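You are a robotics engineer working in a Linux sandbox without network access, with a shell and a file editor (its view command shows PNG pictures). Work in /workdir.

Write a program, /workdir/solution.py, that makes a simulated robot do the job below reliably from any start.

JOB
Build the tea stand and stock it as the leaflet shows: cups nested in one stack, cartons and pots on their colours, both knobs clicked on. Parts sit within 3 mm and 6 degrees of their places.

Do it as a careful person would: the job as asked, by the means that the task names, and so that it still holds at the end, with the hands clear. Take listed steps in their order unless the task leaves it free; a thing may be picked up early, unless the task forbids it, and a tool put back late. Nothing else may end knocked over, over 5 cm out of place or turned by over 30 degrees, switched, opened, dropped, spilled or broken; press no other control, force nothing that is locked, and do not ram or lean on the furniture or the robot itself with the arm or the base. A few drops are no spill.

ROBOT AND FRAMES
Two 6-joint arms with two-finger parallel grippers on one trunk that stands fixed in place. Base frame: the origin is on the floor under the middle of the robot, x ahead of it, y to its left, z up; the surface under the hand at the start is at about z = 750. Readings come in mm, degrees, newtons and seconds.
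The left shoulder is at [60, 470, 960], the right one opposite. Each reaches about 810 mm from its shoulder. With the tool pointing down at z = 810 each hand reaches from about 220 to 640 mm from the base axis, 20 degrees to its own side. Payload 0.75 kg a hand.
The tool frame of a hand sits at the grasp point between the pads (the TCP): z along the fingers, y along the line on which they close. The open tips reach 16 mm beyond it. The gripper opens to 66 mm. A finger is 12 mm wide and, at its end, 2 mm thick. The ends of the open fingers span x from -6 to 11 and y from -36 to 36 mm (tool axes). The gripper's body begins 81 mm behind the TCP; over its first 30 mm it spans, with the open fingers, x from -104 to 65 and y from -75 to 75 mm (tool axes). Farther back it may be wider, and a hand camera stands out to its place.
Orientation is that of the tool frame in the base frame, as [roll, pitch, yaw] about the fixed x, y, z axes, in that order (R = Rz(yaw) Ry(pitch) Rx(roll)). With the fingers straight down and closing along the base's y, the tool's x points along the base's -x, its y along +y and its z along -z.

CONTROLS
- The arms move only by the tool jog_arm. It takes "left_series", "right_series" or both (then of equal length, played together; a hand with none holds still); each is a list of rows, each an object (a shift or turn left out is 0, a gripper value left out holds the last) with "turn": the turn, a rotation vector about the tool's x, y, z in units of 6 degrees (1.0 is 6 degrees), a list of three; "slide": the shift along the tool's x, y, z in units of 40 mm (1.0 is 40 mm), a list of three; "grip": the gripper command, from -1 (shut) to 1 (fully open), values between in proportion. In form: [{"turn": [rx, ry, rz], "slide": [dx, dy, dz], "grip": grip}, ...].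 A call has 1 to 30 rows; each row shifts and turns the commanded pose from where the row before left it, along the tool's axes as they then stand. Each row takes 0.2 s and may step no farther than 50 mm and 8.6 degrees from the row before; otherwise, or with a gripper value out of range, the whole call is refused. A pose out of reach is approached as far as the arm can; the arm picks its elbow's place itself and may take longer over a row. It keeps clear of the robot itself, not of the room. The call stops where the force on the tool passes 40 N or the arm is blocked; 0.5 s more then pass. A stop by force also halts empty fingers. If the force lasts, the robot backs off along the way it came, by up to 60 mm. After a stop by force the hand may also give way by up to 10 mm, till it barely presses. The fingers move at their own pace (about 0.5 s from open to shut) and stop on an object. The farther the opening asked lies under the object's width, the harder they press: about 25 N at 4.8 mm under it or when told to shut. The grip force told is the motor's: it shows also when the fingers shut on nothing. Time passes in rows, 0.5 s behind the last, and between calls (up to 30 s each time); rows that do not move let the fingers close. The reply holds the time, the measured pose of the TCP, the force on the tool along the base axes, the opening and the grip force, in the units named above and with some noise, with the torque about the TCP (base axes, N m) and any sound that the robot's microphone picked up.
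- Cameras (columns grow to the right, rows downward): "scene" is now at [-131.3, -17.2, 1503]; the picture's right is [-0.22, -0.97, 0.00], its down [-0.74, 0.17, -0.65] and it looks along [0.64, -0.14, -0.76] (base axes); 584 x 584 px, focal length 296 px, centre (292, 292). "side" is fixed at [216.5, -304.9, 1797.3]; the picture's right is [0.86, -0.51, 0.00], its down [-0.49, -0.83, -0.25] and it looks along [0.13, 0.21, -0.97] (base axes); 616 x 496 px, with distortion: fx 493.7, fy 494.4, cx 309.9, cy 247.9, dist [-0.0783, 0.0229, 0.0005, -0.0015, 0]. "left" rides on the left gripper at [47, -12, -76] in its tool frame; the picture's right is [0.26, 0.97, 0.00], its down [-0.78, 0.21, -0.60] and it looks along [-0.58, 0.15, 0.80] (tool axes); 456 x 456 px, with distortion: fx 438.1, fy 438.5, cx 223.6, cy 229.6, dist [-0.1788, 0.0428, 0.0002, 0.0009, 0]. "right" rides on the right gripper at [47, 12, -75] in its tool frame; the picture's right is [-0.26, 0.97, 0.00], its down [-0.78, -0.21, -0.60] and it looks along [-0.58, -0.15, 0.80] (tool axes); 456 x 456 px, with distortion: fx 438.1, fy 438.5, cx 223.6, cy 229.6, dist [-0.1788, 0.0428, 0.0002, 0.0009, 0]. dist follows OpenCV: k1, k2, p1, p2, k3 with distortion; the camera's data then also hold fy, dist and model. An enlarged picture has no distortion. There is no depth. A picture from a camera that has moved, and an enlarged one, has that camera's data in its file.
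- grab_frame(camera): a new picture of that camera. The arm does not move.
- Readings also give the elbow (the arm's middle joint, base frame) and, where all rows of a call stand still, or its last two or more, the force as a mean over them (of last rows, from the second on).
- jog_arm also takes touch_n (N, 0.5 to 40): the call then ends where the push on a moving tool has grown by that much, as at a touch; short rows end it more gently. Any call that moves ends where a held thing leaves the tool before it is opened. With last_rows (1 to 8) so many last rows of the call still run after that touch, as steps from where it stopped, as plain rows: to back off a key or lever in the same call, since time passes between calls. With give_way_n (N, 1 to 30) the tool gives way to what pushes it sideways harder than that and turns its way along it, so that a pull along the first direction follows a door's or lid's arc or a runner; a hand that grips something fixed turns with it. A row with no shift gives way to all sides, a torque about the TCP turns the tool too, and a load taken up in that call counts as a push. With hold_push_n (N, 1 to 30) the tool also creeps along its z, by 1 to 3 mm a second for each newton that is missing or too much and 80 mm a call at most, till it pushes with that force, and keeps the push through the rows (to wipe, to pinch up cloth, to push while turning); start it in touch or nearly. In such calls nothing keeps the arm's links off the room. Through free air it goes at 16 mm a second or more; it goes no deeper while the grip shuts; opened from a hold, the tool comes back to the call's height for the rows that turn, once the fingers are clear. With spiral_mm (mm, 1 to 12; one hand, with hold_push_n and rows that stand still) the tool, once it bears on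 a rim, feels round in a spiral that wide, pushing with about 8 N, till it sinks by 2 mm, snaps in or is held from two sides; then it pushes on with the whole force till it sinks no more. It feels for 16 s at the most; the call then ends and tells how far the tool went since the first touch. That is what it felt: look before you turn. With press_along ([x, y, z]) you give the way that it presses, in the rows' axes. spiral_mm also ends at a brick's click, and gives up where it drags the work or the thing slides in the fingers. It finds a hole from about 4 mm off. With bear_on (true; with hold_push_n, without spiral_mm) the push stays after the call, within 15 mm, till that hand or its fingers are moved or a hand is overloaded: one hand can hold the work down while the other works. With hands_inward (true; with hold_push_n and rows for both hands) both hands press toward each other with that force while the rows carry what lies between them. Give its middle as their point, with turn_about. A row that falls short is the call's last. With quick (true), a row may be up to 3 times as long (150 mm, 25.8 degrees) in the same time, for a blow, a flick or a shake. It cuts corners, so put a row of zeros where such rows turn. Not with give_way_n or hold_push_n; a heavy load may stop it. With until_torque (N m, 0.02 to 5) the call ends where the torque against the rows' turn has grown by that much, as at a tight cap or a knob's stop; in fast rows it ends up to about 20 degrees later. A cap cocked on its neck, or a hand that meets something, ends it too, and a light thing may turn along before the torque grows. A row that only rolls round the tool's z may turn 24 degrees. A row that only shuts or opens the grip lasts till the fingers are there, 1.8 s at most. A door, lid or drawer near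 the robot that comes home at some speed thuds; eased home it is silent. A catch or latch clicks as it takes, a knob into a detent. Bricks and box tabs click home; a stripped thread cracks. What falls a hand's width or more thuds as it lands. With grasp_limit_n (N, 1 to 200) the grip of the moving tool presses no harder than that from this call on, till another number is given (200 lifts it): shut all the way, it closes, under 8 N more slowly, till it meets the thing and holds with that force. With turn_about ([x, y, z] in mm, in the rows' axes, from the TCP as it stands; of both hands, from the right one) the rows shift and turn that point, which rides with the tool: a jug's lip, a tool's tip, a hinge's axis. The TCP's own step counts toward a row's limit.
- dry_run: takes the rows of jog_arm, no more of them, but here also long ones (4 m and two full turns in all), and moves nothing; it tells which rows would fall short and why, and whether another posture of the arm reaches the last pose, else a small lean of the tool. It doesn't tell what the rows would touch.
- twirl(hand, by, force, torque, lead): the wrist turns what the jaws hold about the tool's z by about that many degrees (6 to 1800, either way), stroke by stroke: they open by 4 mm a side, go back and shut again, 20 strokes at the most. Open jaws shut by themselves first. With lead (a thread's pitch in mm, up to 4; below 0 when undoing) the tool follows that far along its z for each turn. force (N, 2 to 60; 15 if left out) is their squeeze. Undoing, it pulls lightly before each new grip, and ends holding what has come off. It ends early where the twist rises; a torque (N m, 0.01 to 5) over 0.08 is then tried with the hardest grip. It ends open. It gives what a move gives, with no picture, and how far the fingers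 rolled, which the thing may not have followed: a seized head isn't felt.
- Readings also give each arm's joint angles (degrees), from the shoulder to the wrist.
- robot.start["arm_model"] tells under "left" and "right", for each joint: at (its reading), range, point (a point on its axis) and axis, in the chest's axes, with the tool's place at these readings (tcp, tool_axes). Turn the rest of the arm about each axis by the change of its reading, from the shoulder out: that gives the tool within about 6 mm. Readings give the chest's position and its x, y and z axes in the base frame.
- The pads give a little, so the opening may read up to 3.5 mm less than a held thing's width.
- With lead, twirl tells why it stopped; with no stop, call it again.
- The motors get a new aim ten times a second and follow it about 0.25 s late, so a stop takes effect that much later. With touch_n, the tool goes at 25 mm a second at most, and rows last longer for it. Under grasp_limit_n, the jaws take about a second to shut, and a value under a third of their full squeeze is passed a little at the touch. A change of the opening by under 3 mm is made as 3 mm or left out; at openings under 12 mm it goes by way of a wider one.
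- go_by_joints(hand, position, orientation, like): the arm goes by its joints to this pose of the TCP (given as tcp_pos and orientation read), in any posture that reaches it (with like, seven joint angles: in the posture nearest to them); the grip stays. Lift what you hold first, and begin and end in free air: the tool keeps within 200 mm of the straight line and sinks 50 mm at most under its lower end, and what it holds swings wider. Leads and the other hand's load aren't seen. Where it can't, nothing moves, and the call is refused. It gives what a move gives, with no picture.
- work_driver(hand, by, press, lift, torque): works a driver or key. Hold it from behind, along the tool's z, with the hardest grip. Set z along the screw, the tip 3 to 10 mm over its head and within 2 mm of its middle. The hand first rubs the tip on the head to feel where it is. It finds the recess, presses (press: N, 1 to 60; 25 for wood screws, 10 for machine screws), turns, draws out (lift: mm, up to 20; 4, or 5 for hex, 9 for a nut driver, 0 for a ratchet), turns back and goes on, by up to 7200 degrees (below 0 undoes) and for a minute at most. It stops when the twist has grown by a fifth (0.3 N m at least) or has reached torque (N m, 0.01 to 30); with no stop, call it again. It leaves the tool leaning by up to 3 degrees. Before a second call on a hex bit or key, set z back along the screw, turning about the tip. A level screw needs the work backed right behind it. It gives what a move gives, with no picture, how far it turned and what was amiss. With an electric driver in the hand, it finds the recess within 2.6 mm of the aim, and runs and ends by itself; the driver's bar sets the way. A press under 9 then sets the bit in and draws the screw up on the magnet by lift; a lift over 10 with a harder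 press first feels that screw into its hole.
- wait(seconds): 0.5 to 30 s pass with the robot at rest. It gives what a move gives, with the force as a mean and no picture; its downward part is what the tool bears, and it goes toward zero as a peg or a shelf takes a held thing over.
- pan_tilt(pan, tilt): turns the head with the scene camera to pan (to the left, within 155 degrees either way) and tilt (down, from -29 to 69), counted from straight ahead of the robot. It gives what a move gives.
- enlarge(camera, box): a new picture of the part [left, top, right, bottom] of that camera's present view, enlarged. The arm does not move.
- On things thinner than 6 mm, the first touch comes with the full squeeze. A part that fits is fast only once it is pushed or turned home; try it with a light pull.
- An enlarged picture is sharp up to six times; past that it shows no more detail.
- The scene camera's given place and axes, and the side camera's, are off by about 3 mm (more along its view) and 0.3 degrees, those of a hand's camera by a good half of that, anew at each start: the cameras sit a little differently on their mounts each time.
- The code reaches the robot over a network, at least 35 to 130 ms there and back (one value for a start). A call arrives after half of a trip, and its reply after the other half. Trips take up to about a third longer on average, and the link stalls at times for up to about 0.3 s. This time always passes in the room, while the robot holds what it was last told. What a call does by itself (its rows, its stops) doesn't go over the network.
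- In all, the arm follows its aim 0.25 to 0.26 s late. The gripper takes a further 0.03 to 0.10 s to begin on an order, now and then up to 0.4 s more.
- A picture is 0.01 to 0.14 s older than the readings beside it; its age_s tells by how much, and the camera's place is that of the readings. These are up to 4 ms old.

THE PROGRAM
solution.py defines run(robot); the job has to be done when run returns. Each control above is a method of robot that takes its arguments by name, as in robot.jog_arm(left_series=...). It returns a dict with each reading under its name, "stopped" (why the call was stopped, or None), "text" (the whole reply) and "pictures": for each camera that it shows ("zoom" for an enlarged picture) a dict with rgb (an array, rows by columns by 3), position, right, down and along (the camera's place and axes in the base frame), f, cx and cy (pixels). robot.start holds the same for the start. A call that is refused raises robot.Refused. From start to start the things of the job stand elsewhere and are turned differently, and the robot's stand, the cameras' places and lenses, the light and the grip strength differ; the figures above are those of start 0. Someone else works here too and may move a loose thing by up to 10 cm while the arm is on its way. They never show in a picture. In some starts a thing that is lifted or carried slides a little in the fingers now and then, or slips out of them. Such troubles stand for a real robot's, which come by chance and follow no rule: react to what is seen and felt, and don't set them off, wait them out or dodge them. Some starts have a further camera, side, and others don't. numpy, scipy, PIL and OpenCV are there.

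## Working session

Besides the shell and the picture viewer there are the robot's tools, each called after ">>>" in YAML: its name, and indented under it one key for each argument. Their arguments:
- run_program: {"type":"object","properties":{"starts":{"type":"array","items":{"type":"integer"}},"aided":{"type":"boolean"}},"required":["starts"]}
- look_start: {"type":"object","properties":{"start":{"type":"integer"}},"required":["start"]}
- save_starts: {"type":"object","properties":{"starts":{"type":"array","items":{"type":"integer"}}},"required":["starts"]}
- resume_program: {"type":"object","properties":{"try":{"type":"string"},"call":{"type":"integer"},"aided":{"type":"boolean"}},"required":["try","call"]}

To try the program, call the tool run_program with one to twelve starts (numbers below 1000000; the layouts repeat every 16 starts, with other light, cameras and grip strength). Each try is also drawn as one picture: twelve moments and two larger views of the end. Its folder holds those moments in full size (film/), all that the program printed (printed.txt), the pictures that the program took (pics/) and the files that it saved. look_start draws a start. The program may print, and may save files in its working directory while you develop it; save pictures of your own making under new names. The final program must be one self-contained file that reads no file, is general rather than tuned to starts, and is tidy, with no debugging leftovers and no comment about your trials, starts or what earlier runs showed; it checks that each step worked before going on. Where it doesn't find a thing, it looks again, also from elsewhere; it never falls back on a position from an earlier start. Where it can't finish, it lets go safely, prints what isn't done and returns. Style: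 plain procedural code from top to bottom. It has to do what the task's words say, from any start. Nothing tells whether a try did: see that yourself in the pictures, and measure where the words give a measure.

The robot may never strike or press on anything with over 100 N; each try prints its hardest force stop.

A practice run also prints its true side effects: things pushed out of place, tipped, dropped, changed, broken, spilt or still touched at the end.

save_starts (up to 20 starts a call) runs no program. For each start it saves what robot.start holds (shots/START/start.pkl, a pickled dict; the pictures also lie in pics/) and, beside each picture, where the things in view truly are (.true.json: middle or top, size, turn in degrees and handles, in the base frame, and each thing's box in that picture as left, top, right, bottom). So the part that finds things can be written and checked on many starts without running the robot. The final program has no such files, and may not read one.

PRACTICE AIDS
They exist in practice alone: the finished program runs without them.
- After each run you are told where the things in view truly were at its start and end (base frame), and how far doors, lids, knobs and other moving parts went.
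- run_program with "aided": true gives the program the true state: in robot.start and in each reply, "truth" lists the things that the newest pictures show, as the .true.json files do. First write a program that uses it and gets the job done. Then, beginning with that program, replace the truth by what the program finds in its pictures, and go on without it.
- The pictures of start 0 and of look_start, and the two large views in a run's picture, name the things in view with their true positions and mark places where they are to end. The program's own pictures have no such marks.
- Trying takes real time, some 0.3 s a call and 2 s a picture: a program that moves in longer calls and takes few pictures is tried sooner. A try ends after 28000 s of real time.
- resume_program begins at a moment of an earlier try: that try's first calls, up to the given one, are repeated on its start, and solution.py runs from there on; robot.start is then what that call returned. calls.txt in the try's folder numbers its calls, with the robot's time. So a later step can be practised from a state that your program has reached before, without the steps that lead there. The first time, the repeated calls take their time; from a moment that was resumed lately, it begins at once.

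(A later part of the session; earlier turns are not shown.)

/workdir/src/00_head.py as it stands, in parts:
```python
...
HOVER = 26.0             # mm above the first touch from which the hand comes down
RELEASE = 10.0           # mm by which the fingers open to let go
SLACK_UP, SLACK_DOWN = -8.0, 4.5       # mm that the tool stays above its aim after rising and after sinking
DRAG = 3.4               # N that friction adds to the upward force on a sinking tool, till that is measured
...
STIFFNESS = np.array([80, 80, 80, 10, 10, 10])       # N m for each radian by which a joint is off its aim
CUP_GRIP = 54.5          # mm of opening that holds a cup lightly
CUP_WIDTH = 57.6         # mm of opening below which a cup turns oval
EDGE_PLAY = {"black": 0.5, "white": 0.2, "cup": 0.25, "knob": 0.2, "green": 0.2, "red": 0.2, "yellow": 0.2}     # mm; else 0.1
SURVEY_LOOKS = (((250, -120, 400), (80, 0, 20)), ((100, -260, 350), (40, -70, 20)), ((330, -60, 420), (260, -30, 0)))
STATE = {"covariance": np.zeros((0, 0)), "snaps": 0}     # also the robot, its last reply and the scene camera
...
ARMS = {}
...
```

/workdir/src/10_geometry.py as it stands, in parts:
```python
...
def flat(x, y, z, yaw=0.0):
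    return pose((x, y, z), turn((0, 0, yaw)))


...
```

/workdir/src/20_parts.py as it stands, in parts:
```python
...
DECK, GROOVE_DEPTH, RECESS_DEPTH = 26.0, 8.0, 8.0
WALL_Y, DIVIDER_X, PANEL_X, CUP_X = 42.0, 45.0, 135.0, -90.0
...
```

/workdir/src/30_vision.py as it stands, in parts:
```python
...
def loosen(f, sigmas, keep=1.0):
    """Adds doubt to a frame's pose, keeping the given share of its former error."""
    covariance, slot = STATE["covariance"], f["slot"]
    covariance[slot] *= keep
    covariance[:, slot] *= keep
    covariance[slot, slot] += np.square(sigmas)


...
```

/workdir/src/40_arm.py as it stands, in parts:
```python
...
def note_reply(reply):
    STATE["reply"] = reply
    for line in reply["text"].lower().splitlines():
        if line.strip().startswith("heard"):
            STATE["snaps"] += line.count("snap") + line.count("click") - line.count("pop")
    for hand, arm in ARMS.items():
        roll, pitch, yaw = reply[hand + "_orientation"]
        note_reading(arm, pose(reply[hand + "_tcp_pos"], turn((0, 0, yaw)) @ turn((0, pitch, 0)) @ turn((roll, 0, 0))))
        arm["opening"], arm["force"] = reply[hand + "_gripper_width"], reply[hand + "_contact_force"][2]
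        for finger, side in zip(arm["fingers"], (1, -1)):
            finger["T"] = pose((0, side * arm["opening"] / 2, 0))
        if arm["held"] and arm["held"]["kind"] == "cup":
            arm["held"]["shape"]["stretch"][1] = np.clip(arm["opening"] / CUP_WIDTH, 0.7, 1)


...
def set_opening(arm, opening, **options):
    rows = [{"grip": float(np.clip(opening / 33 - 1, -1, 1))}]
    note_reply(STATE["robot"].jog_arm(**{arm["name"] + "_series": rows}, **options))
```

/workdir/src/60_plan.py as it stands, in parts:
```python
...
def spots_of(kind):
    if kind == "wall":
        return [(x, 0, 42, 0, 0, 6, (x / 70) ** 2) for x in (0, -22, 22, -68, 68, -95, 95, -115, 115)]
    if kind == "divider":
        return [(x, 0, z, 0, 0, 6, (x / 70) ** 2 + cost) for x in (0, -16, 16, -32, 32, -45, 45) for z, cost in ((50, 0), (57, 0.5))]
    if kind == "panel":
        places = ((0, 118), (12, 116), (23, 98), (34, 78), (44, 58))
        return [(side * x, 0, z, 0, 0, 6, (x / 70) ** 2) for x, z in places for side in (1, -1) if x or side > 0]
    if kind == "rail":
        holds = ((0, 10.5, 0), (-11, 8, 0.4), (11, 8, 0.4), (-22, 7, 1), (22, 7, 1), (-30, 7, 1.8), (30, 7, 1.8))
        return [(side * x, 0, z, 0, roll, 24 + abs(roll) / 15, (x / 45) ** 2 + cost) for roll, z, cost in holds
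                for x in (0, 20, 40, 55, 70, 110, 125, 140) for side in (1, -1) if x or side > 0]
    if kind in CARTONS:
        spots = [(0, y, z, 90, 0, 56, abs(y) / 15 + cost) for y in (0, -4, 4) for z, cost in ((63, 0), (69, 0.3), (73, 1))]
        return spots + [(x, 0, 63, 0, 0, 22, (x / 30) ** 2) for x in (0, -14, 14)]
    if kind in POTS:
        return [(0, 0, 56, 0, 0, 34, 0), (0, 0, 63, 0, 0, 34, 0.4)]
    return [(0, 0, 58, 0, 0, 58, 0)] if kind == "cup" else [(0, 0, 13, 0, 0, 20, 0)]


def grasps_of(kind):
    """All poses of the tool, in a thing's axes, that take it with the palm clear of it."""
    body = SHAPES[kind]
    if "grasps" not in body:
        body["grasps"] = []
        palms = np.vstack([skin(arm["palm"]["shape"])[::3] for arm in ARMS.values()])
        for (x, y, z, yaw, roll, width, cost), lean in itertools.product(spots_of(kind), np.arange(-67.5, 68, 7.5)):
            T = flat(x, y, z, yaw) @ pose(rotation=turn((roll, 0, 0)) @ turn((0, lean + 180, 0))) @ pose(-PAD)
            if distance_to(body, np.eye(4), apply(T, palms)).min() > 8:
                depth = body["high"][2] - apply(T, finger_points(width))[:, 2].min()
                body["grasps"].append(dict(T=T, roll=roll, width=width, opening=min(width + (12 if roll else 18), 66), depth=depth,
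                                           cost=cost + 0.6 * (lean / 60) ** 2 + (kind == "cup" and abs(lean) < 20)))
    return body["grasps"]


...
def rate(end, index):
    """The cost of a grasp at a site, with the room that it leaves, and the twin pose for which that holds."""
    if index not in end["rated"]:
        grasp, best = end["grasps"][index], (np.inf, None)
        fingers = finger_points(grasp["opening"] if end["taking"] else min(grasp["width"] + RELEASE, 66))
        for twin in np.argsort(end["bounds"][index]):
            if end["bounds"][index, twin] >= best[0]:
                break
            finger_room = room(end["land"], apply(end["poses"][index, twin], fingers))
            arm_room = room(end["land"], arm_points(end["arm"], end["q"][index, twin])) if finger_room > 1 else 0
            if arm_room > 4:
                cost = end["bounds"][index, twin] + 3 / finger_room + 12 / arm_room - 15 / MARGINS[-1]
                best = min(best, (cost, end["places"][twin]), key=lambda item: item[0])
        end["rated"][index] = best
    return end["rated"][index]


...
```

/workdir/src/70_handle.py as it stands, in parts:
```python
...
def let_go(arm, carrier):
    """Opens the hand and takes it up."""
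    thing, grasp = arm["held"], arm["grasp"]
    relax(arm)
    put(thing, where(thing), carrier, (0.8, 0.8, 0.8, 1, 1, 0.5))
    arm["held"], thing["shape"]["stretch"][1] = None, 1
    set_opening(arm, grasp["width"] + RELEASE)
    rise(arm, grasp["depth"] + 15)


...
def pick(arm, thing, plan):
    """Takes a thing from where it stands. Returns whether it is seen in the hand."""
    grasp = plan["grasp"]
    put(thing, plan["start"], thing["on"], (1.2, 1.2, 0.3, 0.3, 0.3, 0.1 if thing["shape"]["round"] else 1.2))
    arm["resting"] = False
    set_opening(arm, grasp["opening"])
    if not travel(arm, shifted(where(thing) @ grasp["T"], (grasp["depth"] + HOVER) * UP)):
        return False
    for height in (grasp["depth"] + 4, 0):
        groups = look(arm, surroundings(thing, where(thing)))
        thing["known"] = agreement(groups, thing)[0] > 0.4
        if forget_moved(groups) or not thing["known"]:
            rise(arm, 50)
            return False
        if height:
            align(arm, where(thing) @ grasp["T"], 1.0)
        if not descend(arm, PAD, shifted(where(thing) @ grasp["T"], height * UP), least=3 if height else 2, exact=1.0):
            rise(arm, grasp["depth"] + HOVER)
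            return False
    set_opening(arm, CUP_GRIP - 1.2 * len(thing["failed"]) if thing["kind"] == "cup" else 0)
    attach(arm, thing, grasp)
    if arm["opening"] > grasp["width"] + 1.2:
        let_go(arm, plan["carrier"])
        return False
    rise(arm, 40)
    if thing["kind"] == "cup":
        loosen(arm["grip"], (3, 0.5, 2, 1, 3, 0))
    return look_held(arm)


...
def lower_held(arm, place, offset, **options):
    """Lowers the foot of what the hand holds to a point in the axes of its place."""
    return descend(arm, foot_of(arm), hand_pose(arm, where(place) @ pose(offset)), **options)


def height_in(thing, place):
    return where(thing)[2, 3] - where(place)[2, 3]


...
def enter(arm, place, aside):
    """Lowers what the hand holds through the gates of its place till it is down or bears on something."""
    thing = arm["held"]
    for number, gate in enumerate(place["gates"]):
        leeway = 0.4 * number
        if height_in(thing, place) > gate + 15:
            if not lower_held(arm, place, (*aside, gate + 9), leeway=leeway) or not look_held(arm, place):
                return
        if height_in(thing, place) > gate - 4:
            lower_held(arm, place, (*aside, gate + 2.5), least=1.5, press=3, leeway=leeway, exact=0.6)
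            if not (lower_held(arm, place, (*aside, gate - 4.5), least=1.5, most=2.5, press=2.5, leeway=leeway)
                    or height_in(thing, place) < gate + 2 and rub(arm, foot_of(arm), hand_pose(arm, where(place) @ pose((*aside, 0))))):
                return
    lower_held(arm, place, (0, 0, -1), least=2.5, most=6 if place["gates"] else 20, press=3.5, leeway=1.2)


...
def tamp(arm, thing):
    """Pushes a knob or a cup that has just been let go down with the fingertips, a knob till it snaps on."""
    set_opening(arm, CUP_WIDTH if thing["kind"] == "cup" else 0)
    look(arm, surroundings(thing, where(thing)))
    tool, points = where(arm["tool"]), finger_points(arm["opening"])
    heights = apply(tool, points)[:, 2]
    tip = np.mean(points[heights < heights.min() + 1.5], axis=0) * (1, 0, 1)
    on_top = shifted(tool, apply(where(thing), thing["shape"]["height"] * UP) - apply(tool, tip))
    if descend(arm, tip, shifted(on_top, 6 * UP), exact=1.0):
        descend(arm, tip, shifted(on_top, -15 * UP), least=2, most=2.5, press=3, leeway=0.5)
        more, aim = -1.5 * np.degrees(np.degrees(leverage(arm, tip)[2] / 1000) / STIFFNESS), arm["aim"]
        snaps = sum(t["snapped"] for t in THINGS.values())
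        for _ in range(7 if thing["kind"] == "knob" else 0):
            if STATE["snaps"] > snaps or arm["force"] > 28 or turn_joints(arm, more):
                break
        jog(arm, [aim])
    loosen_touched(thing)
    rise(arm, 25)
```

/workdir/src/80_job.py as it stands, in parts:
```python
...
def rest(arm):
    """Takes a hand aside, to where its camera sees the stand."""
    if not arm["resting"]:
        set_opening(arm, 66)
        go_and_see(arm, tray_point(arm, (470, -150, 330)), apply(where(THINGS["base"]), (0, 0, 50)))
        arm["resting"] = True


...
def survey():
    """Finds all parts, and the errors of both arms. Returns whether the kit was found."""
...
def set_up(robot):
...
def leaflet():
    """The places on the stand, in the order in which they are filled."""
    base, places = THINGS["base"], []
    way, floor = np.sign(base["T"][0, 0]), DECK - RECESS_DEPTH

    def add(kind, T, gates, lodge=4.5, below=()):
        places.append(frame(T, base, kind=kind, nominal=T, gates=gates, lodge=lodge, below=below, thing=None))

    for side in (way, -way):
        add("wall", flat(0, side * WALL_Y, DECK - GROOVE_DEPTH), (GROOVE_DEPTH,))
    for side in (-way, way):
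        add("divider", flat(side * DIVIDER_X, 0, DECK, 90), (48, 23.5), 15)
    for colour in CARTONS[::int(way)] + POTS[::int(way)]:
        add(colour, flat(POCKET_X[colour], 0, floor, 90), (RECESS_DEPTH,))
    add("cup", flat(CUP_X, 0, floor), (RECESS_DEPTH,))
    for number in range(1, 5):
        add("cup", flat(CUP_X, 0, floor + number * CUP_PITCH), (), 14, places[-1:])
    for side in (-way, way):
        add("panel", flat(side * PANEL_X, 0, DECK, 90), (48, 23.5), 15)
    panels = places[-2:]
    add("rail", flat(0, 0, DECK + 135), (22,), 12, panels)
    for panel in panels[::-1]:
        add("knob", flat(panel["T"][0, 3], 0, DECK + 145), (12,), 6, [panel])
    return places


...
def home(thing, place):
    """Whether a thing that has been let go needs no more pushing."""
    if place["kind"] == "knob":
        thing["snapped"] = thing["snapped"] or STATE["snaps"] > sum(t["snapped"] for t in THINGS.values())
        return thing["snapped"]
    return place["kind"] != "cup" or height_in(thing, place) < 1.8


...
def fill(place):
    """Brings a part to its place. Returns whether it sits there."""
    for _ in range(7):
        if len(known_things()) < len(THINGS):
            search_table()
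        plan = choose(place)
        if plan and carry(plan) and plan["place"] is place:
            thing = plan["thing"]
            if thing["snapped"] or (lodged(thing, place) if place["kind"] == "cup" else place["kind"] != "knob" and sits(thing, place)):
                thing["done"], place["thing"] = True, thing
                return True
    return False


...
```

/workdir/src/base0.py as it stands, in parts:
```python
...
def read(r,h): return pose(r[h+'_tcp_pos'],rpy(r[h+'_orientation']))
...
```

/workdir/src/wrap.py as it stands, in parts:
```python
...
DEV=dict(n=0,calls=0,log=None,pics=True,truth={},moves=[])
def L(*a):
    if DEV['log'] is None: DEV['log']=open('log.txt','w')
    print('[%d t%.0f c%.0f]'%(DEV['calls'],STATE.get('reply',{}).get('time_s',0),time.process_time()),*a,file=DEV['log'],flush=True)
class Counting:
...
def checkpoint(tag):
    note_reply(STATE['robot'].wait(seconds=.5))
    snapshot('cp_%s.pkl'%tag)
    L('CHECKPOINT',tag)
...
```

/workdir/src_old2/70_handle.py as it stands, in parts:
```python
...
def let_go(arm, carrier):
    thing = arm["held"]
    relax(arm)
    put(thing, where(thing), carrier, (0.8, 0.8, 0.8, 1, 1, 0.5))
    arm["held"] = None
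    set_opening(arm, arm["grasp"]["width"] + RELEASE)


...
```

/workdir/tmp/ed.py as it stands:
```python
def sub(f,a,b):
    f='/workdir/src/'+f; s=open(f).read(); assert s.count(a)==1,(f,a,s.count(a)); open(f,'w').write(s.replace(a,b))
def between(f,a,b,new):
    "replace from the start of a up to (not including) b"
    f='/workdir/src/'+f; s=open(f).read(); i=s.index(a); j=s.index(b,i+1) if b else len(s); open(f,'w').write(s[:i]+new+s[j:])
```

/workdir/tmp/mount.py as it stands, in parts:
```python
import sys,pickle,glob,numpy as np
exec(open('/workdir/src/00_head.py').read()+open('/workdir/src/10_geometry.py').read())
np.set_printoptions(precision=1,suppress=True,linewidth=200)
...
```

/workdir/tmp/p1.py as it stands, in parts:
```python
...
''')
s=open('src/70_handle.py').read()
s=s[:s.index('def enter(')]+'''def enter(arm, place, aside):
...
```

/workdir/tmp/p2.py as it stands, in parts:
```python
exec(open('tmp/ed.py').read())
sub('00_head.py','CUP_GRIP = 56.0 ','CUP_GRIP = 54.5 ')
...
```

```bash
cd /workdir; cat src/30_vision.py; cat tmp/fn.sh; cat build.sh; cat src/e17.py src/e18.py
```

```text
# ---------------------------------------------------------------- cameras

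def project(picture, X):
    """Pixels of points that are given in the camera's axes."""
    x, y = X[:, 0] / X[:, 2], X[:, 1] / X[:, 2]
    if "dist" in picture:
        k1, k2, p1, p2, k3 = picture["dist"]
        r2 = np.minimum(x * x + y * y, 1.5)
        gain = 1 + r2 * (k1 + r2 * (k2 + r2 * k3))
        x, y = x * gain + 2 * p1 * x * y + p2 * (r2 + 2 * x * x), y * gain + p1 * (r2 + 2 * y * y) + 2 * p2 * x * y
    return np.c_[picture["f"] * x + picture["cx"], picture.get("fy", picture["f"]) * y + picture["cy"]]


def sight(picture, pixels):
    """Unit rays through pixels, in the camera's axes."""
    focal = np.array([picture["f"], picture.get("fy", picture["f"])])
    rays = np.c_[(pixels - (picture["cx"], picture["cy"])) / focal, np.ones(len(pixels))]
    for _ in range(6 if "dist" in picture else 0):
        rays[:, :2] += (pixels - project(picture, rays)) / focal
    return unit(rays)


def stated_pose(picture):
    return pose(picture["position"], nearest_rotation([picture["right"], picture["down"], picture["along"]]))


def in_picture(picture, pixels, border=0):
    height, width = picture["rgb"].shape[:2]
    return np.all((pixels > border) & (pixels < (width - border, height - border)), axis=-1)


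def read_pixels(image, pixels):
    where = np.ascontiguousarray(pixels - 0.5, np.float32)
    return cv2.remap(image, where, None, cv2.INTER_LINEAR, borderMode=cv2.BORDER_REPLICATE)


# ---------------------------------------------------------------- what is believed about poses
# A frame is a dict with a pose "T", given in the frame that it rides "on" or in the world. All estimated frames
# share one covariance, in which each has a slot of six numbers. A thing is a frame with a "shape".

def frame(T, on=None, sigmas=None, **more):
    f = dict(T=np.array(T, float), on=on, slot=None, **more)
    if sigmas is not None:
        size = len(STATE["covariance"])
        STATE["covariance"] = np.pad(STATE["covariance"], (0, 6))
        f.update(slot=np.arange(size, size + 6), gear=np.eye(6), total=np.zeros(6))
        FRAMES.append(f)
        loosen(f, sigmas)
    return f


def loosen(f, sigmas, keep=1.0):
    """Adds doubt to a frame's pose, keeping the given share of its former error."""
    covariance, slot = STATE["covariance"], f["slot"]
    covariance[slot] *= keep
    covariance[:, slot] *= keep
    covariance[slot, slot] += np.square(sigmas)


def put(f, T, on, sigmas):
    """Starts a frame anew at a pose in the world."""
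    f.update(T=inverse(where(on)) @ T, on=on)
    loosen(f, sigmas, keep=0)


def where(f):
    return np.eye(4) if f is None else where(f["on"]) @ f["T"]


def carriers(f):
    """The estimated frames whose poses move this one, by their slots."""
    found = {} if f["on"] is None else carriers(f["on"])
    return found if f["slot"] is None else {**found, f["slot"][0]: f}


def nudge(change):
    for f in FRAMES:
        f["T"] = f["T"] @ step(f["gear"] @ change[f["slot"]])
        f["total"] = f["total"] + change[f["slot"]]


def remember():
    return STATE["covariance"].copy(), [dict(f) for f in FRAMES]


def restore(memory):
    STATE["covariance"] = memory[0].copy()
    for f, saved in zip(FRAMES, memory[1]):
        f.update(saved)


def motion(f, against, P):
    """How points of a frame move against another, in world axes, with the slots that matter."""
    mine, others = carriers(f), carriers(against)
    slots, columns = [], []
    for key in sorted(set(mine) ^ set(others)):
        carrier, sign = (mine[key], 1) if key in mine else (others[key], -1)
        F = where(carrier)
        spin = np.radians(np.cross(F[:3, :3].T[None], (P - F[:3, 3])[:, None])).transpose(0, 2, 1)
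        columns.append(sign * np.concatenate([np.broadcast_to(F[:3, :3], spin.shape), spin], axis=2) @ carrier["gear"])
        slots.append(carrier["slot"])
    return np.concatenate(columns, axis=2), np.concatenate(slots)


def doubt_of(thing, against):
    """The standard error of a thing's corners against another frame."""
    J, slots = motion(thing, against, apply(where(thing), [thing["shape"]["low"], thing["shape"]["high"]]))
    return np.sqrt(np.einsum("nij,jk,nik->", J, STATE["covariance"][np.ix_(slots, slots)], J) / 2)


# ---------------------------------------------------------------- fitting shapes to the edges in pictures
# A view is a picture with the "frame" of its camera and the bodies of the "robot" at that time.
# A group holds the edge points of one thing in one view.

def outline_points(body, eye):
    """Edge points of a body, with the lines along which its round faces turn away from the eye."""
    points, tangents, edges = [body["points"]], [body["tangents"]], [body["edges"]]
    eye = eye / body["stretch"]
    for solid in body["solids"]:
        if solid["cone"] and solid["colour"] is not None:
            x, y, radius, slope = solid["cone"]
            z = np.arange(-solid["offsets"][0] + 1, solid["offsets"][1] - 0.9, EDGE_STEP)
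            cosine = (radius + slope * eye[2]) / max(np.hypot(eye[0] - x, eye[1] - y), 1e-6)
            for side in (-1, 1) if abs(cosine) < 0.95 and len(z) else ():
                a = np.arctan2(eye[1] - y, eye[0] - x) + side * np.arccos(cosine)
                points.append(np.c_[x + (radius + slope * z) * np.cos(a), y + (radius + slope * z) * np.sin(a), z])
                tangents.append(np.tile(unit([slope * np.cos(a), slope * np.sin(a), 1]), (len(z), 1)))
                edges.append(np.full(len(z), ROUND_EDGE + len(edges)))
    return np.vstack(points) * body["stretch"], np.vstack(tangents) * body["stretch"], np.concatenate(edges)


def known_things():
    return [t for t in THINGS.values() if t["known"]]


def expected_edges(view, things, spacing=5.0):
    """For each thing, the edge points that this view should show, and the change of colour across each."""
    C, bodies = where(view["frame"]), known_things() + view["robot"]
    found = []
    for thing in things:
        M = inverse(C) @ where(thing)
        points, tangents, edges = outline_points(thing["shape"], inverse(M)[:3, 3])
        X = apply(M, points)
        X[:, 2] = np.maximum(X[:, 2], 1e-3)
        pixels = project(view, X)
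        along = project(view, X + 0.1 * tangents @ M[:3, :3].T) - pixels
        pitch = norm(along, axis=1) * 10 * EDGE_STEP
        run = np.floor(np.cumsum(np.minimum(pitch / spacing, 1)))
        keep = in_picture(view, pixels, 5) & (X[:, 2] > 15) & (np.diff(run, prepend=0) > 0)
        keep &= pitch > 0.25 * EDGE_STEP * view["f"] / X[:, 2]
        if keep.any():
            found.append(dict(view=view, thing=thing, points=points[keep], edges=edges[keep], pixels=pixels[keep],
                              across=unit(along[keep])[:, ::-1] * (1, -1), range=norm(X[keep], axis=1)))
    if not found:
        return []
    pixels, across, reach, edges = (np.concatenate([g[key] for g in found]) for key in ("pixels", "across", "range", "edges"))
    aside = np.maximum(0.4, 0.15 * view["f"] / reach)[:, None] * across
    probes = np.vstack([pixels + k * aside + k * (2.2 * across if abs(k) > 1 else 0) / 2 for k in (-1, 1, -2, 2)])
    depth, owner, colour = cast([(b["shape"], where(b)) for b in bodies], C[:3, 3], sight(view, probes) @ C[:3, :3].T)
    depth, owner, colour = depth.reshape(4, -1), owner.reshape(4, -1), colour.reshape(4, -1, 3)
    index = np.concatenate([np.full(len(g["points"]), [b is g["thing"] for b in bodies].index(True)) for g in found])
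    slack = 1.0 + 3 * norm(aside, axis=1) * reach / view["f"]
    slack = np.where(edges >= ROUND_EDGE, slack + 6, slack)
    real = ((owner[:2] == index) & (abs(depth[:2] - reach) < slack)).any(0) & (depth[:2] > reach - slack - 5).all(0)
    change = colour[1] - colour[0]
    with np.errstate(invalid="ignore"):
        size = norm(change, axis=1)
        real &= (size > 0.25) & (norm(colour[2] - colour[0], axis=1) + norm(colour[3] - colour[1], axis=1) < 0.6 * size)
    start = 0
    for group in found:
        part = slice(start, start + len(group["points"]))
        start = part.stop
        group["change"] = change[part] - SHADE * change[part].mean(1, keepdims=True)
        for key in ("points", "edges", "pixels", "across", "range", "change"):
            group[key] = group[key][real[part]]
    return [g for g in found if len(g["points"])]


def locate(group):
    """Sets the pixels of a group's points, and returns how they move with the numbers in its slots."""
    view = group["view"]
    C = where(view["frame"])
    P = apply(where(group["thing"]), group["points"])
    X = (P - C[:3, 3]) @ C[:3, :3]
    group["pixels"] = project(view, X)
    slope = np.stack([project(view, X + 0.01 * axis) - group["pixels"] for axis in C[:3, :3]], axis=2) * 100
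    J, group["slots"] = motion(group["thing"], view["frame"], P)
    return slope @ J


def side_by_side(groups, blocks):
    """One matrix of the groups' blocks, with a column for each slot that any of them has."""
    slots = np.unique(np.concatenate([g["slots"] for g in groups]))
    rows = [np.zeros(block.shape[:-1] + slots.shape) for block in blocks]
    for row, group, block in zip(rows, groups, blocks):
        row[..., np.searchsorted(slots, group["slots"])] = block
    return np.concatenate(rows), slots


def edge_strength(group, pixels, reach, width=1.0):
    """The picture's change of colour of the expected kind, at whole steps of width pixels across each edge point."""
    view, across = group["view"], group["across"]
    if width not in view.setdefault("smooth", {}):
        view["smooth"][width] = cv2.GaussianBlur(view["rgb"].astype(np.float32), (0, 0), 0.7 * width)
    line = pixels[:, None] + width * np.arange(-reach - 1, reach + 2)[None, :, None] * across[:, None]
    along = (across[:, ::-1] * (1, -1))[:, None]
    profile = sum(read_pixels(view["smooth"][width], line + k * along) for k in (-1.5, 0, 1.5)) / 3
    weights = unit(group["change"]) / (profile.mean(1) + DARK)
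    return np.einsum("nsc,nc->ns", profile[:, 2:] - profile[:, :-2], weights) / 2


def find_edges(group, pixels, reach, doubt):
    """For each edge point, how far across it the picture's edge lies, and how clear that edge is (0 to 1)."""
    strength = edge_strength(group, pixels, reach + 1)
    middle, offsets = strength[:, 1:-1], np.arange(-reach, reach + 1)
    peak = (middle >= strength[:, :-2]) & (middle > strength[:, 2:])
    clear = np.clip(middle / (0.03 + 0.08 * norm(group["change"], axis=1))[:, None], 0, 1.5) * peak
    best = (clear * np.exp(-0.5 * (offsets / doubt) ** 2)).argmax(1)
    rows = np.arange(len(best))
    before, at, after = (strength[rows, best + k] for k in range(3))
    fine = np.clip((before - after) / np.minimum(2 * (before - 2 * at + after), -1e-9), -0.5, 0.5)
    return offsets[best] + fine, np.clip((clear[rows, best] - 0.3) / 0.6, 0, 1)


def refine(groups, prior, drift, schedule):
    """Robust least squares on the edges. The drift is the change since the prior. Returns the new covariance."""
    for doubt in schedule:
        blocks, weights, scales = [], [], []
        for group in groups:
            blocks.append(np.einsum("ni,nij->nj", group["across"], locate(group)))
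            miss, clear = find_edges(group, group["pixels"], int(2 * doubt + 1), doubt)
            blur = np.hypot(0.3, group["thing"]["play"] * group["view"]["f"] / group["range"])
            crowd = np.bincount(group["edges"])[group["edges"]]
            group.update(miss=miss, good=(clear > 0.3) & (abs(miss) < 0.5 + 2 * blur))
            weights.append(clear / blur ** 2 / (1 + crowd / 5))
            scales.append(np.hypot(0.5 * doubt, blur))
        J, slots = side_by_side(groups, blocks)
        miss, weight, scale = (np.concatenate(a) for a in ([g["miss"] for g in groups], weights, scales))
        stiffness = np.linalg.inv(prior[np.ix_(slots, slots)])
        change = np.zeros(len(slots))
        for _ in range(4):
            w = weight / (1 + ((miss - J @ change) / scale) ** 2) ** 2
            H = (J.T * w) @ J + stiffness
            change = np.linalg.solve(H, J.T @ (w * miss) - stiffness @ drift[slots])
        gain = prior[:, slots] @ stiffness
        total = gain @ (drift[slots] + change)
        nudge(total - drift)
        drift[:] = total
    covariance = prior - gain @ (prior[slots] - np.linalg.solve(H, gain.T))
    return (covariance + covariance.T) / 2


def search(groups, covariance, drift, rounds=4, count=480):
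    """Moves the frames to where the edges agree best, among poses drawn from the covariance, if these differ much."""
    some = slice(None, None, max(1, sum(len(g["points"]) for g in groups) // 260))
    J, slots = side_by_side(groups, [locate(g)[some] for g in groups])
    root = np.linalg.cholesky(covariance[np.ix_(slots, slots)] + 1e-9 * np.eye(len(slots)))
    J = J @ root
    sizes, axes = np.linalg.eigh(np.einsum("nij,nik->jk", J, J) / len(J))
    sizes, axes = np.sqrt(np.maximum(sizes[-6:], 1e-9)), axes[:, -6:]
    if norm(sizes) < 1.5:
        return False
    J = np.split(J @ axes, np.cumsum([len(g["points"][some]) for g in groups])[:-1])
    random = np.random.default_rng(0)
    leaders, jitter = np.zeros((1, 6)), np.ones(6)
    for width in np.geomspace(np.clip(norm(sizes) / 4, 1.5, 7), 1.2, rounds):
        trials = np.repeat(leaders, count // len(leaders), axis=0)
        trials = np.vstack([leaders, trials + random.normal(size=trials.shape) * jitter])
        score = -0.004 * sum(len(slope) for slope in J) * (trials ** 2).sum(1)
        for group, slope in zip(groups, J):
            moved = group["pixels"][some] + np.einsum("nij,hj->hni", slope, trials)
            gradient = read_pixels(gradients(group["view"], width), moved)
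            wanted = (group["across"][some, :, None] * unit(group["change"][some])[:, None]).reshape(-1, 6)
            wanted = wanted / (0.08 + 0.15 * norm(group["change"][some], axis=1, keepdims=True))
            score += np.tanh(np.einsum("hnc,nc->hn", gradient, wanted.astype(np.float32))).sum(1)
        leaders = trials[np.argsort(-score)[:8]]
        jitter = np.minimum(0.6, 0.6 * width / sizes)
    change = covariance[:, slots] @ np.linalg.solve(root.T, axes @ leaders[0])
    nudge(change)
    drift += change
    return True


def gradients(view, width):
    width = round(width * 2) / 2
    if width not in view.setdefault("gradients", {}):
        smooth = cv2.GaussianBlur(np.log(view["rgb"].astype(np.float32) + DARK), (0, 0), width)
        view["gradients"][width] = np.dstack([cv2.Sobel(smooth, -1, *d, scale=width / 8) for d in ((1, 0), (0, 1))])
    return view["gradients"][width]


def fit(views, things):
    """Corrects all frames so that the things' edges lie on the pictures' edges. Well known things come first."""
    prior = covariance = STATE["covariance"]
    drift = np.zeros(len(prior))
    groups = [g for view in views for g in expected_edges(view, things)]
    steady = [t for t in things if t is THINGS["tray"] or t["slot"] is not None and doubt_of(t, THINGS["tray"]) < 2.5]
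    stages = [[g for g in groups if g["view"] is view and any(g["thing"] is t for t in steady)] for view in views]
    stages += [[g for g in groups if g["thing"] is thing] for thing in things if not any(thing is t for t in steady)]
    done = []
    for stage in stages:
        done += stage
        if stage and (search(stage, covariance, drift) or len(done) == len(stage)):
            covariance = refine(done, prior, drift, (2.5, 1.5))
    groups = [g for view in views for g in expected_edges(view, things)]
    if groups:
        STATE["covariance"] = refine(groups, prior, drift, (2.0, 1.3, 1.0, 0.8))
    return groups


def agreement(groups, thing=None, view=None):
    """The share of expected edge points that were found, and their number."""
    good = [g["good"] for g in groups if (thing is None or g["thing"] is thing) and (view is None or g["view"] is view)]
    good = np.concatenate(good + [np.zeros(0, bool)])
    return good.sum() / max(len(good), 1), int(good.sum())


show () 
{ 
    awk -v a=$2 -v b=$3 '{n=substr($1,2)+0; if(n>=a&&n<=b)print}' runs/$1/log.txt | sed -e 's/ t[0-9]* c[0-9]*\]/]/' -e 's/  */ /g' -e 's/\[ /[/g' -e 's/jog //' | cut -c1-${4:-170}
}
looks() { # run from to -> tmp/a.jpg with the overlays of the looks in these calls (at most 4, evenly)
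python - "$@" <<'PY'
import cv2,numpy as np,re,sys
run,a,b=sys.argv[1],int(sys.argv[2]),int(sys.argv[3]); n=int(sys.argv[4]) if len(sys.argv)>4 else 3
L=open('/workdir/runs/%s/log.txt'%run).read()
ks={int(c):int(k) for c,k in re.findall(r'\[(\d+) t\d+ c\d+\] look (\d+)',L) if a<=int(c)<=b}
cs=list(ks); cs=[cs[i] for i in sorted(set(np.linspace(0,len(cs)-1,n).round().astype(int)))]
print([(c,ks[c]) for c in cs])
a=[cv2.imread('/workdir/runs/%s/v%03d.jpg'%(run,ks[c])) for c in cs]; w=max(i.shape[1] for i in a)
cv2.imwrite('/workdir/tmp/a.jpg',np.vstack([cv2.copyMakeBorder(i,0,0,0,w-i.shape[1],0) for i in a]))
PY
}
brief() { show $1 $2 $3 ${4:-170} | grep -vE '^\[[0-9]+\] [lr] [0-9]+ d '; }
pics() { # pairs run:call ... -> tmp/a.jpg with the first look at each call, at 2/3 size
python - "$@" <<'PY'
import cv2,numpy as np,re,sys,glob
A=[]
for x in sys.argv[1:]:
    run,c=x.split(':'); run=glob.glob('/workdir/runs/%s'%run.replace('_','_start'))[0]
    ks=[(abs(int(a)-int(c)),int(k)) for a,k in re.findall(r'\[(\d+) t\d+ c\d+\] look (\d+)',open(run+'/log.txt').read())]
    im=cv2.imread(run+'/v%03d.jpg'%min(ks)[1]); im=cv2.copyMakeBorder(im,0,0,0,max(0,1560-im.shape[1]),0)
    im=cv2.resize(im,None,fx=.62,fy=.62,interpolation=cv2.INTER_AREA); cv2.putText(im,x,(5,18),0,.6,(0,255,255),2); A.append(im)
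if len(A)%2: A.append(0*A[0])
cv2.imwrite('/workdir/tmp/a.jpg',np.vstack([np.hstack(A[i:i+2]) for i in range(0,len(A),2)]))
PY
}
#!/bin/bash
# usage: build.sh experiment [run tag]
cd /workdir
cat src/[0-9]*.py src/wrap.py src/$1.py > solution.py
if [ -n "$2" ]; then echo "RESUME=('$2','$3')" >> solution.py; grep "CHECKPOINT $3" runs/$2/log.txt; fi
python -m pyflakes solution.py 2>/dev/null | head; python -c "import ast;ast.parse(open('solution.py').read())"
def run(robot):
    robot=Counting(robot)
    set_up(robot); L('SURVEY',survey()); STATE['places']=leaflet(); checkpoint('0a')
    try:
        DEV['cap']=DEV['calls']+300
        L('PARK',move_rail_aside(STATE['places'][-3]))
        for k,place in enumerate(STATE['places']):
            if place['kind']!='cup': continue
            DEV['cap']=DEV['calls']+300
            r=fill(place); L('FILL',k,place['kind'],r)
            if not r: break
    except RuntimeError as e: print('ERR',e); L('ERR',e); return
    DEV['cap']=1e9
    for arm in ARMS.values():
        if not arm['held']: rest(arm)
_run=run; _fill=fill
SKIP=('divider','cup')+CARTONS+POTS
def fill(place):
    k=[p is place for p in STATE['places']].index(True)
    if place['thing'] or place['kind'] in SKIP: return True
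    if k==0: checkpoint('00')
    DEV['cap']=min(DEV['calls']+450,2600)
    r=_fill(place); L('FILL',k,place['kind'],r); DEV['cap']=1e9
    checkpoint('%02d'%(k+1))
    return r
_leaflet=leaflet
def leaflet():
    STATE['places']=_leaflet(); return STATE['places']
def run(robot):
    robot=Counting(robot)
    try:
        if robot.start['time_s']<1: return _run(robot)
        resume(robot)
        for place in STATE['places']:
            if not fill(place): break
        for arm in ARMS.values(): rest(arm)
        report(STATE['places'])
    except RuntimeError as e: print('ERR',e); L('ERR',e); checkpoint('99')
```

```bash
cd /workdir; ls runs/038_start35 | grep -vE '^(s[0-9]+\.pkl|v[0-9]+\.jpg|cp_)'; . tmp/fn.sh; grep -E 'FILL' runs/038_start35/log.txt | cut -c1-60 | tr '\n' ';'; echo; for r in 35 37 38; do echo == $r; awk '/FILL 8 /{f=1} /FILL 13 /{f=0} f' runs/038_start$r/log.txt | grep -E 'release|AFTER|TAMP|PLAN' | sed -e 's/ t[0-9]* c[0-9]*\]/]/' -e 's/  */ /g' | cut -c1-130; done
```

```text
calls.txt
film
film.png
joints.txt
log.txt
pics
printed.txt
solution.py
[163 t214 c49] FILL 0 wall True;[225 t267 c59] FILL 1 wall True;[380 t419 c79] FILL 2 divider True;[467 t505 c91] FILL 3 divider True;[644 t671 c120] FILL 4 green True;[720 t748 c134] FILL 5 red True;[794 t816 c145] FILL 6 yellow True;[872 t890 c156] FILL 7 white True;[946 t961 c166] FILL 8 black True;[1013 t1032 c182] FILL 9 cup True;[1170 t1215 c234] FILL 10 cup True;[1228 t1270 c243] FILL 11 cup True;[1287 t1327 c256] FILL 12 cup True;[1386 t1428 c278] FILL 13 cup True;[1542 t1591 c305] FILL 14 panel True;[1647 t1686 c313] FILL 15 panel True;[1718 t1759 c325] FILL 16 rail True;[1803 t1845 c339] FILL 17 knob True;[1889 t1920 c352] FILL 18 knob True;
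== 35
[947] PLAN cup cup 5 left cost 0.6 at [ 0. 0. 58.] w58 along [ 0.38 0. -0.92]
[1007] release [ 3.04 -0.61 -0.88 -0.58 -1.37 -0.3 ]
[1013] AFTER True [ 1. -0.34 0.07 -0.53 0.5 0. ]
[1014] PLAN cup cup 1 left cost 1.8 at [ 0. 0. 58.] w58 along [ 0.6 0.62 -0.51]
[1064] release [ 48.47 183.95 -30.89 0.75 -0.98 164.41]
[1069] AFTER True [ 0.04 -0.65 -0.52 -0.55 0.78 -0. ]
[1069] PLAN cup cup 4 left cost 2.0 at [ 0. 0. 58.] w58 along [ 0.19 -0.33 -0.92]
[1107] release 
[1112] AFTER True [ 0.22 4.34 0.15 -0.47 0.08 -0. ]
[1112] PLAN cup cup 2 left cost 2.0 at [ 0. 0. 58.] w58 along [ 0.38 -0. -0.92]
[1164] release [ 1.01 0.52 -0.65 -0.07 0.81 -0.04]
[1170] AFTER True [ 0.92 1.07 1.12 -0.55 0.66 0. ]
[1171] PLAN cup cup 4 left cost 2.0 at [ 0. 0. 58.] w58 along [ 0.36 0.1 -0.93]
[1221] release [-0.26 1.09 0.44 0.34 1.26 -0.17]
[1228] AFTER True [-0.51 0.52 -0.51 -0.32 0.58 0. ]
[1229] PLAN cup cup 1 left cost 1.6 at [ 0. 0. 58.] w58 along [-0.49 0.12 -0.86]
[1281] release [-1.11 -0.43 1.27 -0.57 1.01 0.24]
[1287] AFTER True [0.37 0.55 1.17 0.75 0.47 0. ]
[1288] PLAN cup cup 3 left cost 2.0 at [ 0. 0. 58.] w58 along [ 0.1 -0.37 -0.92]
[1324] release 
[1330] AFTER True [-0.23 -0.57 -0.01 0.15 0.12 -0. ]
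[1330] PLAN cup cup 3 left cost 2.0 at [ 0. 0. 58.] w58 along [-0.37 0.09 -0.92]
[1380] release [-1.28 -1.16 1.83 -0.55 1.71 -0.01]
[1386] AFTER True [0.13 0.48 0.11 0.37 0.13 0.01]
== 37
[763] PLAN cup cup 3 left cost 0.8 at [ 0. 0. 58.] w58 along [ 0.61 -0.02 -0.79]
[799] PLAN cup cup 3 left cost 0.8 at [ 0. 0. 58.] w58 along [ 0.61 -0.02 -0.79]
[857] release [ 1.56 -1.54 -0.5 -0.12 -0.52 -0.03]
[863] AFTER True [ 1.15 0.07 0.19 -0.25 0.51 -0. ]
[864] PLAN cup cup 2 right cost 2.0 at [ 0. 0. 58.] w58 along [ 0.26 0.43 -0.87]
[919] release [ 3.18 -0.24 -1.34 0.1 -0.52 0.13]
[925] AFTER True [ 2.16 0.57 0.07 0.2 0.48 -0.01]
[926] PLAN cup cup 5 left cost 2.2 at [ 0. 0. 58.] w58 along [ 0.76 0.41 -0.51]
[982] release [ 0.37 -1.42 -1.46 0.03 -0.86 0.44]
[988] AFTER True [ 0.05 -0.58 -0.28 0.71 -0.33 0. ]
[989] PLAN cup cup 4 left cost 2.0 at [ 0. 0. 58.] w58 along [-0.25 -0.83 -0.5 ]
[1045] release [ 0.63 0.18 0.04 -0.21 -0.65 -0.28]
[1051] AFTER True [-0.38 0.07 0.57 -0.28 0.08 -0. ]
[1052] PLAN cup cup 1 left cost 2.3 at [ 0. 0. 58.] w58 along [-0.21 -0.68 -0.7 ]
[1104] release [-1.16 0.95 2.19 0.42 0.95 -0.07]
[1110] AFTER True [-0.18 -0.22 2.05 -0.63 -0.71 0.01]
[1110] TAMP cup 1 [-0.18 -0.22 2.05 -0.63 -0.71 0.01]
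[1128] AFTER True [ 0.11 -0.28 2.08 -0.98 -1.15 0.01]
[1128] TAMP cup 1 [ 0.11 -0.28 2.08 -0.98 -1.15 0.01]
[1153] AFTER True [-3.27 -2.02 6.45 3.72 -3.5 -0.18]
[1153] TAMP cup 1 [-3.27 -2.02 6.45 3.72 -3.5 -0.18]
[1174] AFTER True [-3.46 -7.55 7.73 11.04 -2.44 -0.12]
== 38
[1061] PLAN cup cup 5 left cost 0.6 at [ 0. 0. 58.] w58 along [ 0.37 -0.1 -0.92]
[1106] release [-0.43 0.37 0.3 -0.47 0.25 0.01]
[1112] AFTER True [ 0.42 0.48 -0.02 -0.3 0.08 -0. ]
[1112] PLAN cup cup 4 left cost 0.6 at [ 0. 0. 58.] w58 along [ 0.18 -0.34 -0.92]
[1166] release [ 2.74 -2.09 2.53 -0.92 -4.76 -0.4 ]
[1172] AFTER True [-1.09 0.33 0.23 -0.73 -0.74 0.01]
[1173] PLAN cup cup 2 left cost 1.9 at [ 0. 0. 58.] w58 along [ 0.37 -0.11 -0.92]
[1218] release [ 2.14 0.13 -0.88 0.01 -0.76 -0.37]
[1224] AFTER True [ 0.5 0.09 1.43 -0.27 1.14 -0. ]
[1225] PLAN cup cup 5 left cost 2.0 at [ 0. 0. 58.] w58 along [ 0.09 -0.38 -0.92]
[1278] release [-0.84 -0.69 2.46 0.09 0.7 -0.11]
[1285] AFTER True [ 0.94 0.65 5.88 16.98 -2.54 -0.08]
[1285] TAMP cup 5 [ 0.94 0.65 5.88 16.98 -2.54 -0.08]
[1305] AFTER True [-0.73 -0.25 6.17 11.82 -4.19 -0.3 ]
[1305] TAMP cup 5 [-0.73 -0.25 6.17 11.82 -4.19 -0.3 ]
[1328] AFTER True [ 0.21 -0.46 1.11 -0.01 0.21 0. ]
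[1329] PLAN cup cup 1 left cost 2.0 at [ 0. 0. 58.] w58 along [-0.01 -0.39 -0.92]
[1374] release [ 1.92 0.02 12.91 -0.61 -0.69 0.2 ]
[1380] AFTER True [-0.77 -4.22 -0.13 0.21 -0.2 0. ]
[1380] PLAN cup cup 3 left cost 2.0 at [ 0. 0. 58.] w58 along [ 0.09 -0.38 -0.92]
[1425] PLAN cup cup 3 left cost 2.0 at [ 0. 0. 58.] w58 along [ 0.38 -0.01 -0.92]
[1477] release [-2.32 -2.27 7.97 0.05 1.19 -0.4 ]
[1483] AFTER True [-3.22 -0.05 7.41 0.27 1.39 0.08]
[1483] TAMP cup 3 [-3.22 -0.05 7.41 0.27 1.39 0.08]
[1502] AFTER True [-2.96 1.2 6.02 0.72 1.06 0.17]
[1502] TAMP cup 3 [-2.96 1.2 6.02 0.72 1.06 0.17]
[1522] AFTER True [-2.84 2.12 5.05 0.46 0.91 0.15]
[1522] TAMP cup 3 [-2.84 2.12 5.05 0.46 0.91 0.15]
[1541] AFTER True [-2.77 0.83 6. -1.12 0.72 0.01]
[1542] PLAN cup cup 1 right cost 2.6 at [ 0. 0. 58.] w58 along [ 0.19 0.68 -0.71]
[1593] release [-60.17 185.6 -70.44 0.49 1.15 45.69]
[1599] AFTER True [-1.44 2.08 -0.12 0.18 -0.25 -0. ]
[1599] PLAN cup cup 1 left cost 2.0 at [ 0. 0. 58.] w58 along [ 0.37 -0.01 -0.93]
[1655] release [ 1.65 0.53 -0.17 -0.64 -0.67 0.16]
[1661] AFTER True [-1.16 0.87 -1.43 0.12 0.4 -0. ]
```

```bash
cd /workdir; rm -rf src_old5; cp -r src src_old5; cat > tmp/p3.py <<'EOF'
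exec(open('tmp/ed.py').read())
sub('src/60_plan.py','''    return [(0, 0, 58, 0, 0, 58, 0)] if kind == "cup" else [(0, 0, 13, 0, 0, 20, 0)]
''','''    if kind == "cup":       # pinched by its wall, so that it stays round
        return [(0, side * 29, 58.5, 0, -side * 6.8, 2, 0) for side in (1, -1)]
    return [(0, 0, 13, 0, 0, 20, 0)]
''')
sub('src/60_plan.py','''                body["grasps"].append(dict(T=T, roll=roll, width=width, opening=min(width + (12 if roll else 18), 66), depth=depth,
                                           cost=cost + 0.6 * (lean / 60) ** 2 + (kind == "cup" and abs(lean) < 20)))
''','''                opening, release = (20, 18) if kind == "cup" else (min(width + (12 if roll else 18), 66), min(width + 10, 66))
                body["grasps"].append(dict(T=T, roll=roll, width=width, opening=opening, release=release, depth=depth,
                                           cost=cost + (lean / (40 if kind == "cup" else 77.5)) ** 2))
''')
sub('src/60_plan.py','''min(grasp["width"] + RELEASE, 66))''','''grasp["release"])''')
sub('src/00_head.py','''RELEASE = 10.0           # mm by which the fingers open to let go
''','')
sub('src/00_head.py','''CUP_GRIP = 54.5          # mm of opening that holds a cup lightly
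CUP_WIDTH = 57.6         # mm of opening below which a cup turns oval
''','')
sub('src/40_arm.py','''        if arm["held"] and arm["held"]["kind"] == "cup":
            arm["held"]["shape"]["stretch"][1] = np.clip(arm["opening"] / CUP_WIDTH, 0.7, 1)
''','')
sub('src/70_handle.py','''    arm["held"], thing["shape"]["stretch"][1] = None, 1
    set_opening(arm, grasp["width"] + RELEASE)
''','''    arm["held"] = None
    set_opening(arm, grasp["release"])
''')
sub('src/70_handle.py','''    set_opening(arm, CUP_GRIP - 1.2 * len(thing["failed"]) if thing["kind"] == "cup" else 0)
''','''    set_opening(arm, 0)
''')
sub('src/70_handle.py','''        loosen(arm["grip"], (3, 0.5, 2, 1, 3, 0))
''','''        loosen(arm["grip"], (1, 0.5, 1, 2, 1, 2))
''')
sub('src/70_handle.py','''    lower_held(arm, place, (0, 0, -1), least=2.5, most=6 if place["gates"] else 20, press=3.5, leeway=1.2)
''','''    if place["kind"] == "cup":
        lower_held(arm, place, (0, 0, 2.5), least=1.5, most=12, press=2.5, exact=0.8)
    else:
        lower_held(arm, place, (0, 0, -1), least=2.5, most=6 if place["gates"] else 20, press=3.5, leeway=1.2)
''')
sub('src/70_handle.py','''    """Pushes a knob or a cup that has just been let go down with the fingertips, a knob till it snaps on."""
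    set_opening(arm, CUP_WIDTH if thing["kind"] == "cup" else 0)
''','''    """Pushes a knob that has just been let go down with the fingertips till it snaps on."""
    set_opening(arm, 0)
''')
sub('src/70_handle.py','''range(7 if thing["kind"] == "knob" else 0)''','range(7)')
sub('src/80_job.py','''    return place["kind"] != "cup" or height_in(thing, place) < 1.8
''','''    return True
''')
sub('src/80_job.py','''add("cup", flat(CUP_X, 0, floor), (RECESS_DEPTH,))''','''add("cup", flat(CUP_X, 0, floor), (RECESS_DEPTH,), 6)''')
EOF
python tmp/p3.py
cat > src/e19.py <<'EOF'
def run(robot):
    robot=Counting(robot)
    set_up(robot); L('SURVEY',survey()); STATE['places']=leaflet(); checkpoint('0a')
    try:
        for k,place in enumerate([p for p in STATE['places'] if p['kind']=='cup'][:NCUPS]):
            DEV['cap']=DEV['calls']+200
            r=fill(place); L('FILL',k,place['kind'],r)
            if not r: break
    except RuntimeError as e: print('ERR',e); L('ERR',e); return
    DEV['cap']=1e9
    for arm in ARMS.values():
        if not arm['held']: rest(arm)
NCUPS=2
EOF
./build.sh e19; cat tmp/t_plan.py
```

```text
exec(open('/workdir/dev.py').read())
import json
def world(k):
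    start=pickle.load(open('shots/%d/start.pkl'%k,'rb'))
    STATE.clear(); STATE['covariance']=np.zeros((0,0)); STATE['clicks']=0; FRAMES.clear(); ARMS.clear(); THINGS.clear()
    for h in ('left','right'): set_up_arm(start,h)
    note_reply(start); set_up_things(); STATE['floor']=TABLE_Z
    d=json.load(open(glob.glob('shots/%d/pics/*scene.true.json'%k)[0]))['things']
    rail=[x for x in d if 'rail' in x['name']][0]
    tray=flat(*rail['centre'][:2],755,rail['yaw'])@pose((0,-103,0)); THINGS['tray'].update(T=tray,known=True)
    def st(n,T): THINGS[n].update(T=inverse(tray)@T,known=True)
    for n,_,h in PARTS:
        if h is not None: st(n,tray@h)
    b=[x for x in d if 'base' in x['name']][0]; st('base',flat(*b['centre'][:2],755,b['yaw']))
    for i,x in enumerate([x for x in d if 'cup' in x['name']]): st('cup %d'%(i+1),flat(*(np.array(x['centre'])-[0,0,31])))
    for n,x in zip(CARTONS,[x for x in d if 'carton' in x['name']]): st(n+' carton',flat(*(np.array(x['centre'])-[0,0,39]),x['yaw']+90))
    for n,p in (('white pot',(277,-138.5)),('black pot',(215.8,-148.8)),('knob 1',(-195.8,71)),('knob 2',(-236,110))):
        T=tray@flat(*p,0)
        if height_over(relief(),apply(T,skin(THINGS[n]['shape'])))[0]>-1: st(n,T)
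def desc(p):
    G=p['grasp']['T']; z=G[:3,2]
    return '%s%.1f@%s/%d'%(p['arm']['name'][0],p['cost'],','.join('%d'%round(v) for v in apply(G,PAD)[[0,2]]),np.degrees(np.arccos(-z[2])).round())
def play(p):
    th=p['thing']; th['T']=inverse(where(th['on']))@p['end']
    return ('R'+desc(p)+str(th['T'][:2,3].round().astype(int)) if p['place']['on'] is THINGS['tray'] else desc(p))
if __name__=='__main__':
  for k in map(int,sys.argv[1:]):
    world(k); t0=time.process_time(); out=[]; places=leaflet()
    rail=THINGS['rail']; p=relay(rail,*sites_for(rail,where(places[-3]))); out.append('park:'+(play(p) if p else 'NONE'))
    for place in places:
        txt=place['kind'][:4]+':'
        if not any(t['kind']==place['kind'] and not t['done'] for t in known_things()): continue
        for _ in range(3):
            p=choose(place)
            if p is None: txt+='NONE'; break
            txt+=play(p)
            if p['place'] is place: p['thing']['done']=True; break
        out.append(txt)
    print(k,round(time.process_time()-t0),' '.join(out),flush=True)Traceback (most recent call last):
  File "/workdir/tmp/p3.py", line 2, in <module>
    sub('src/60_plan.py','''    return [(0, 0, 58, 0, 0, 58, 0)] if kind == "cup" else [(0, 0, 13, 0, 0, 20, 0)]
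    ~~~^^^^^^^^^^^^^^^^^^^^^^^^^^^^^^^^^^^^^^^^^^^^^^^^^^^^^^^^^^^^^^^^^^^^^^^^^^^^^^^^^^^^^^^^^^^^^^^^^^^^^^^^^
    ''','''    if kind == "cup":       # pinched by its wall, so that it stays round
    ^^^^^^^^^^^^^^^^^^^^^^^^^^^^^^^^^^^^^^^^^^^^^^^^^^^^^^^^^^^^^^^^^^^^^^^^^^^^^^^^
            return [(0, side * 29, 58.5, 0, -side * 6.8, 2, 0) for side in (1, -1)]
            ^^^^^^^^^^^^^^^^^^^^^^^^^^^^^^^^^^^^^^^^^^^^^^^^^^^^^^^^^^^^^^^^^^^^^^^
        return [(0, 0, 13, 0, 0, 20, 0)]
        ^^^^^^^^^^^^^^^^^^^^^^^^^^^^^^^^
    ''')
    ^^^^
  File "<string>", line 2, in sub
FileNotFoundError: [Errno 2] No such file or directory: '/workdir/src/src/60_plan.py'
```

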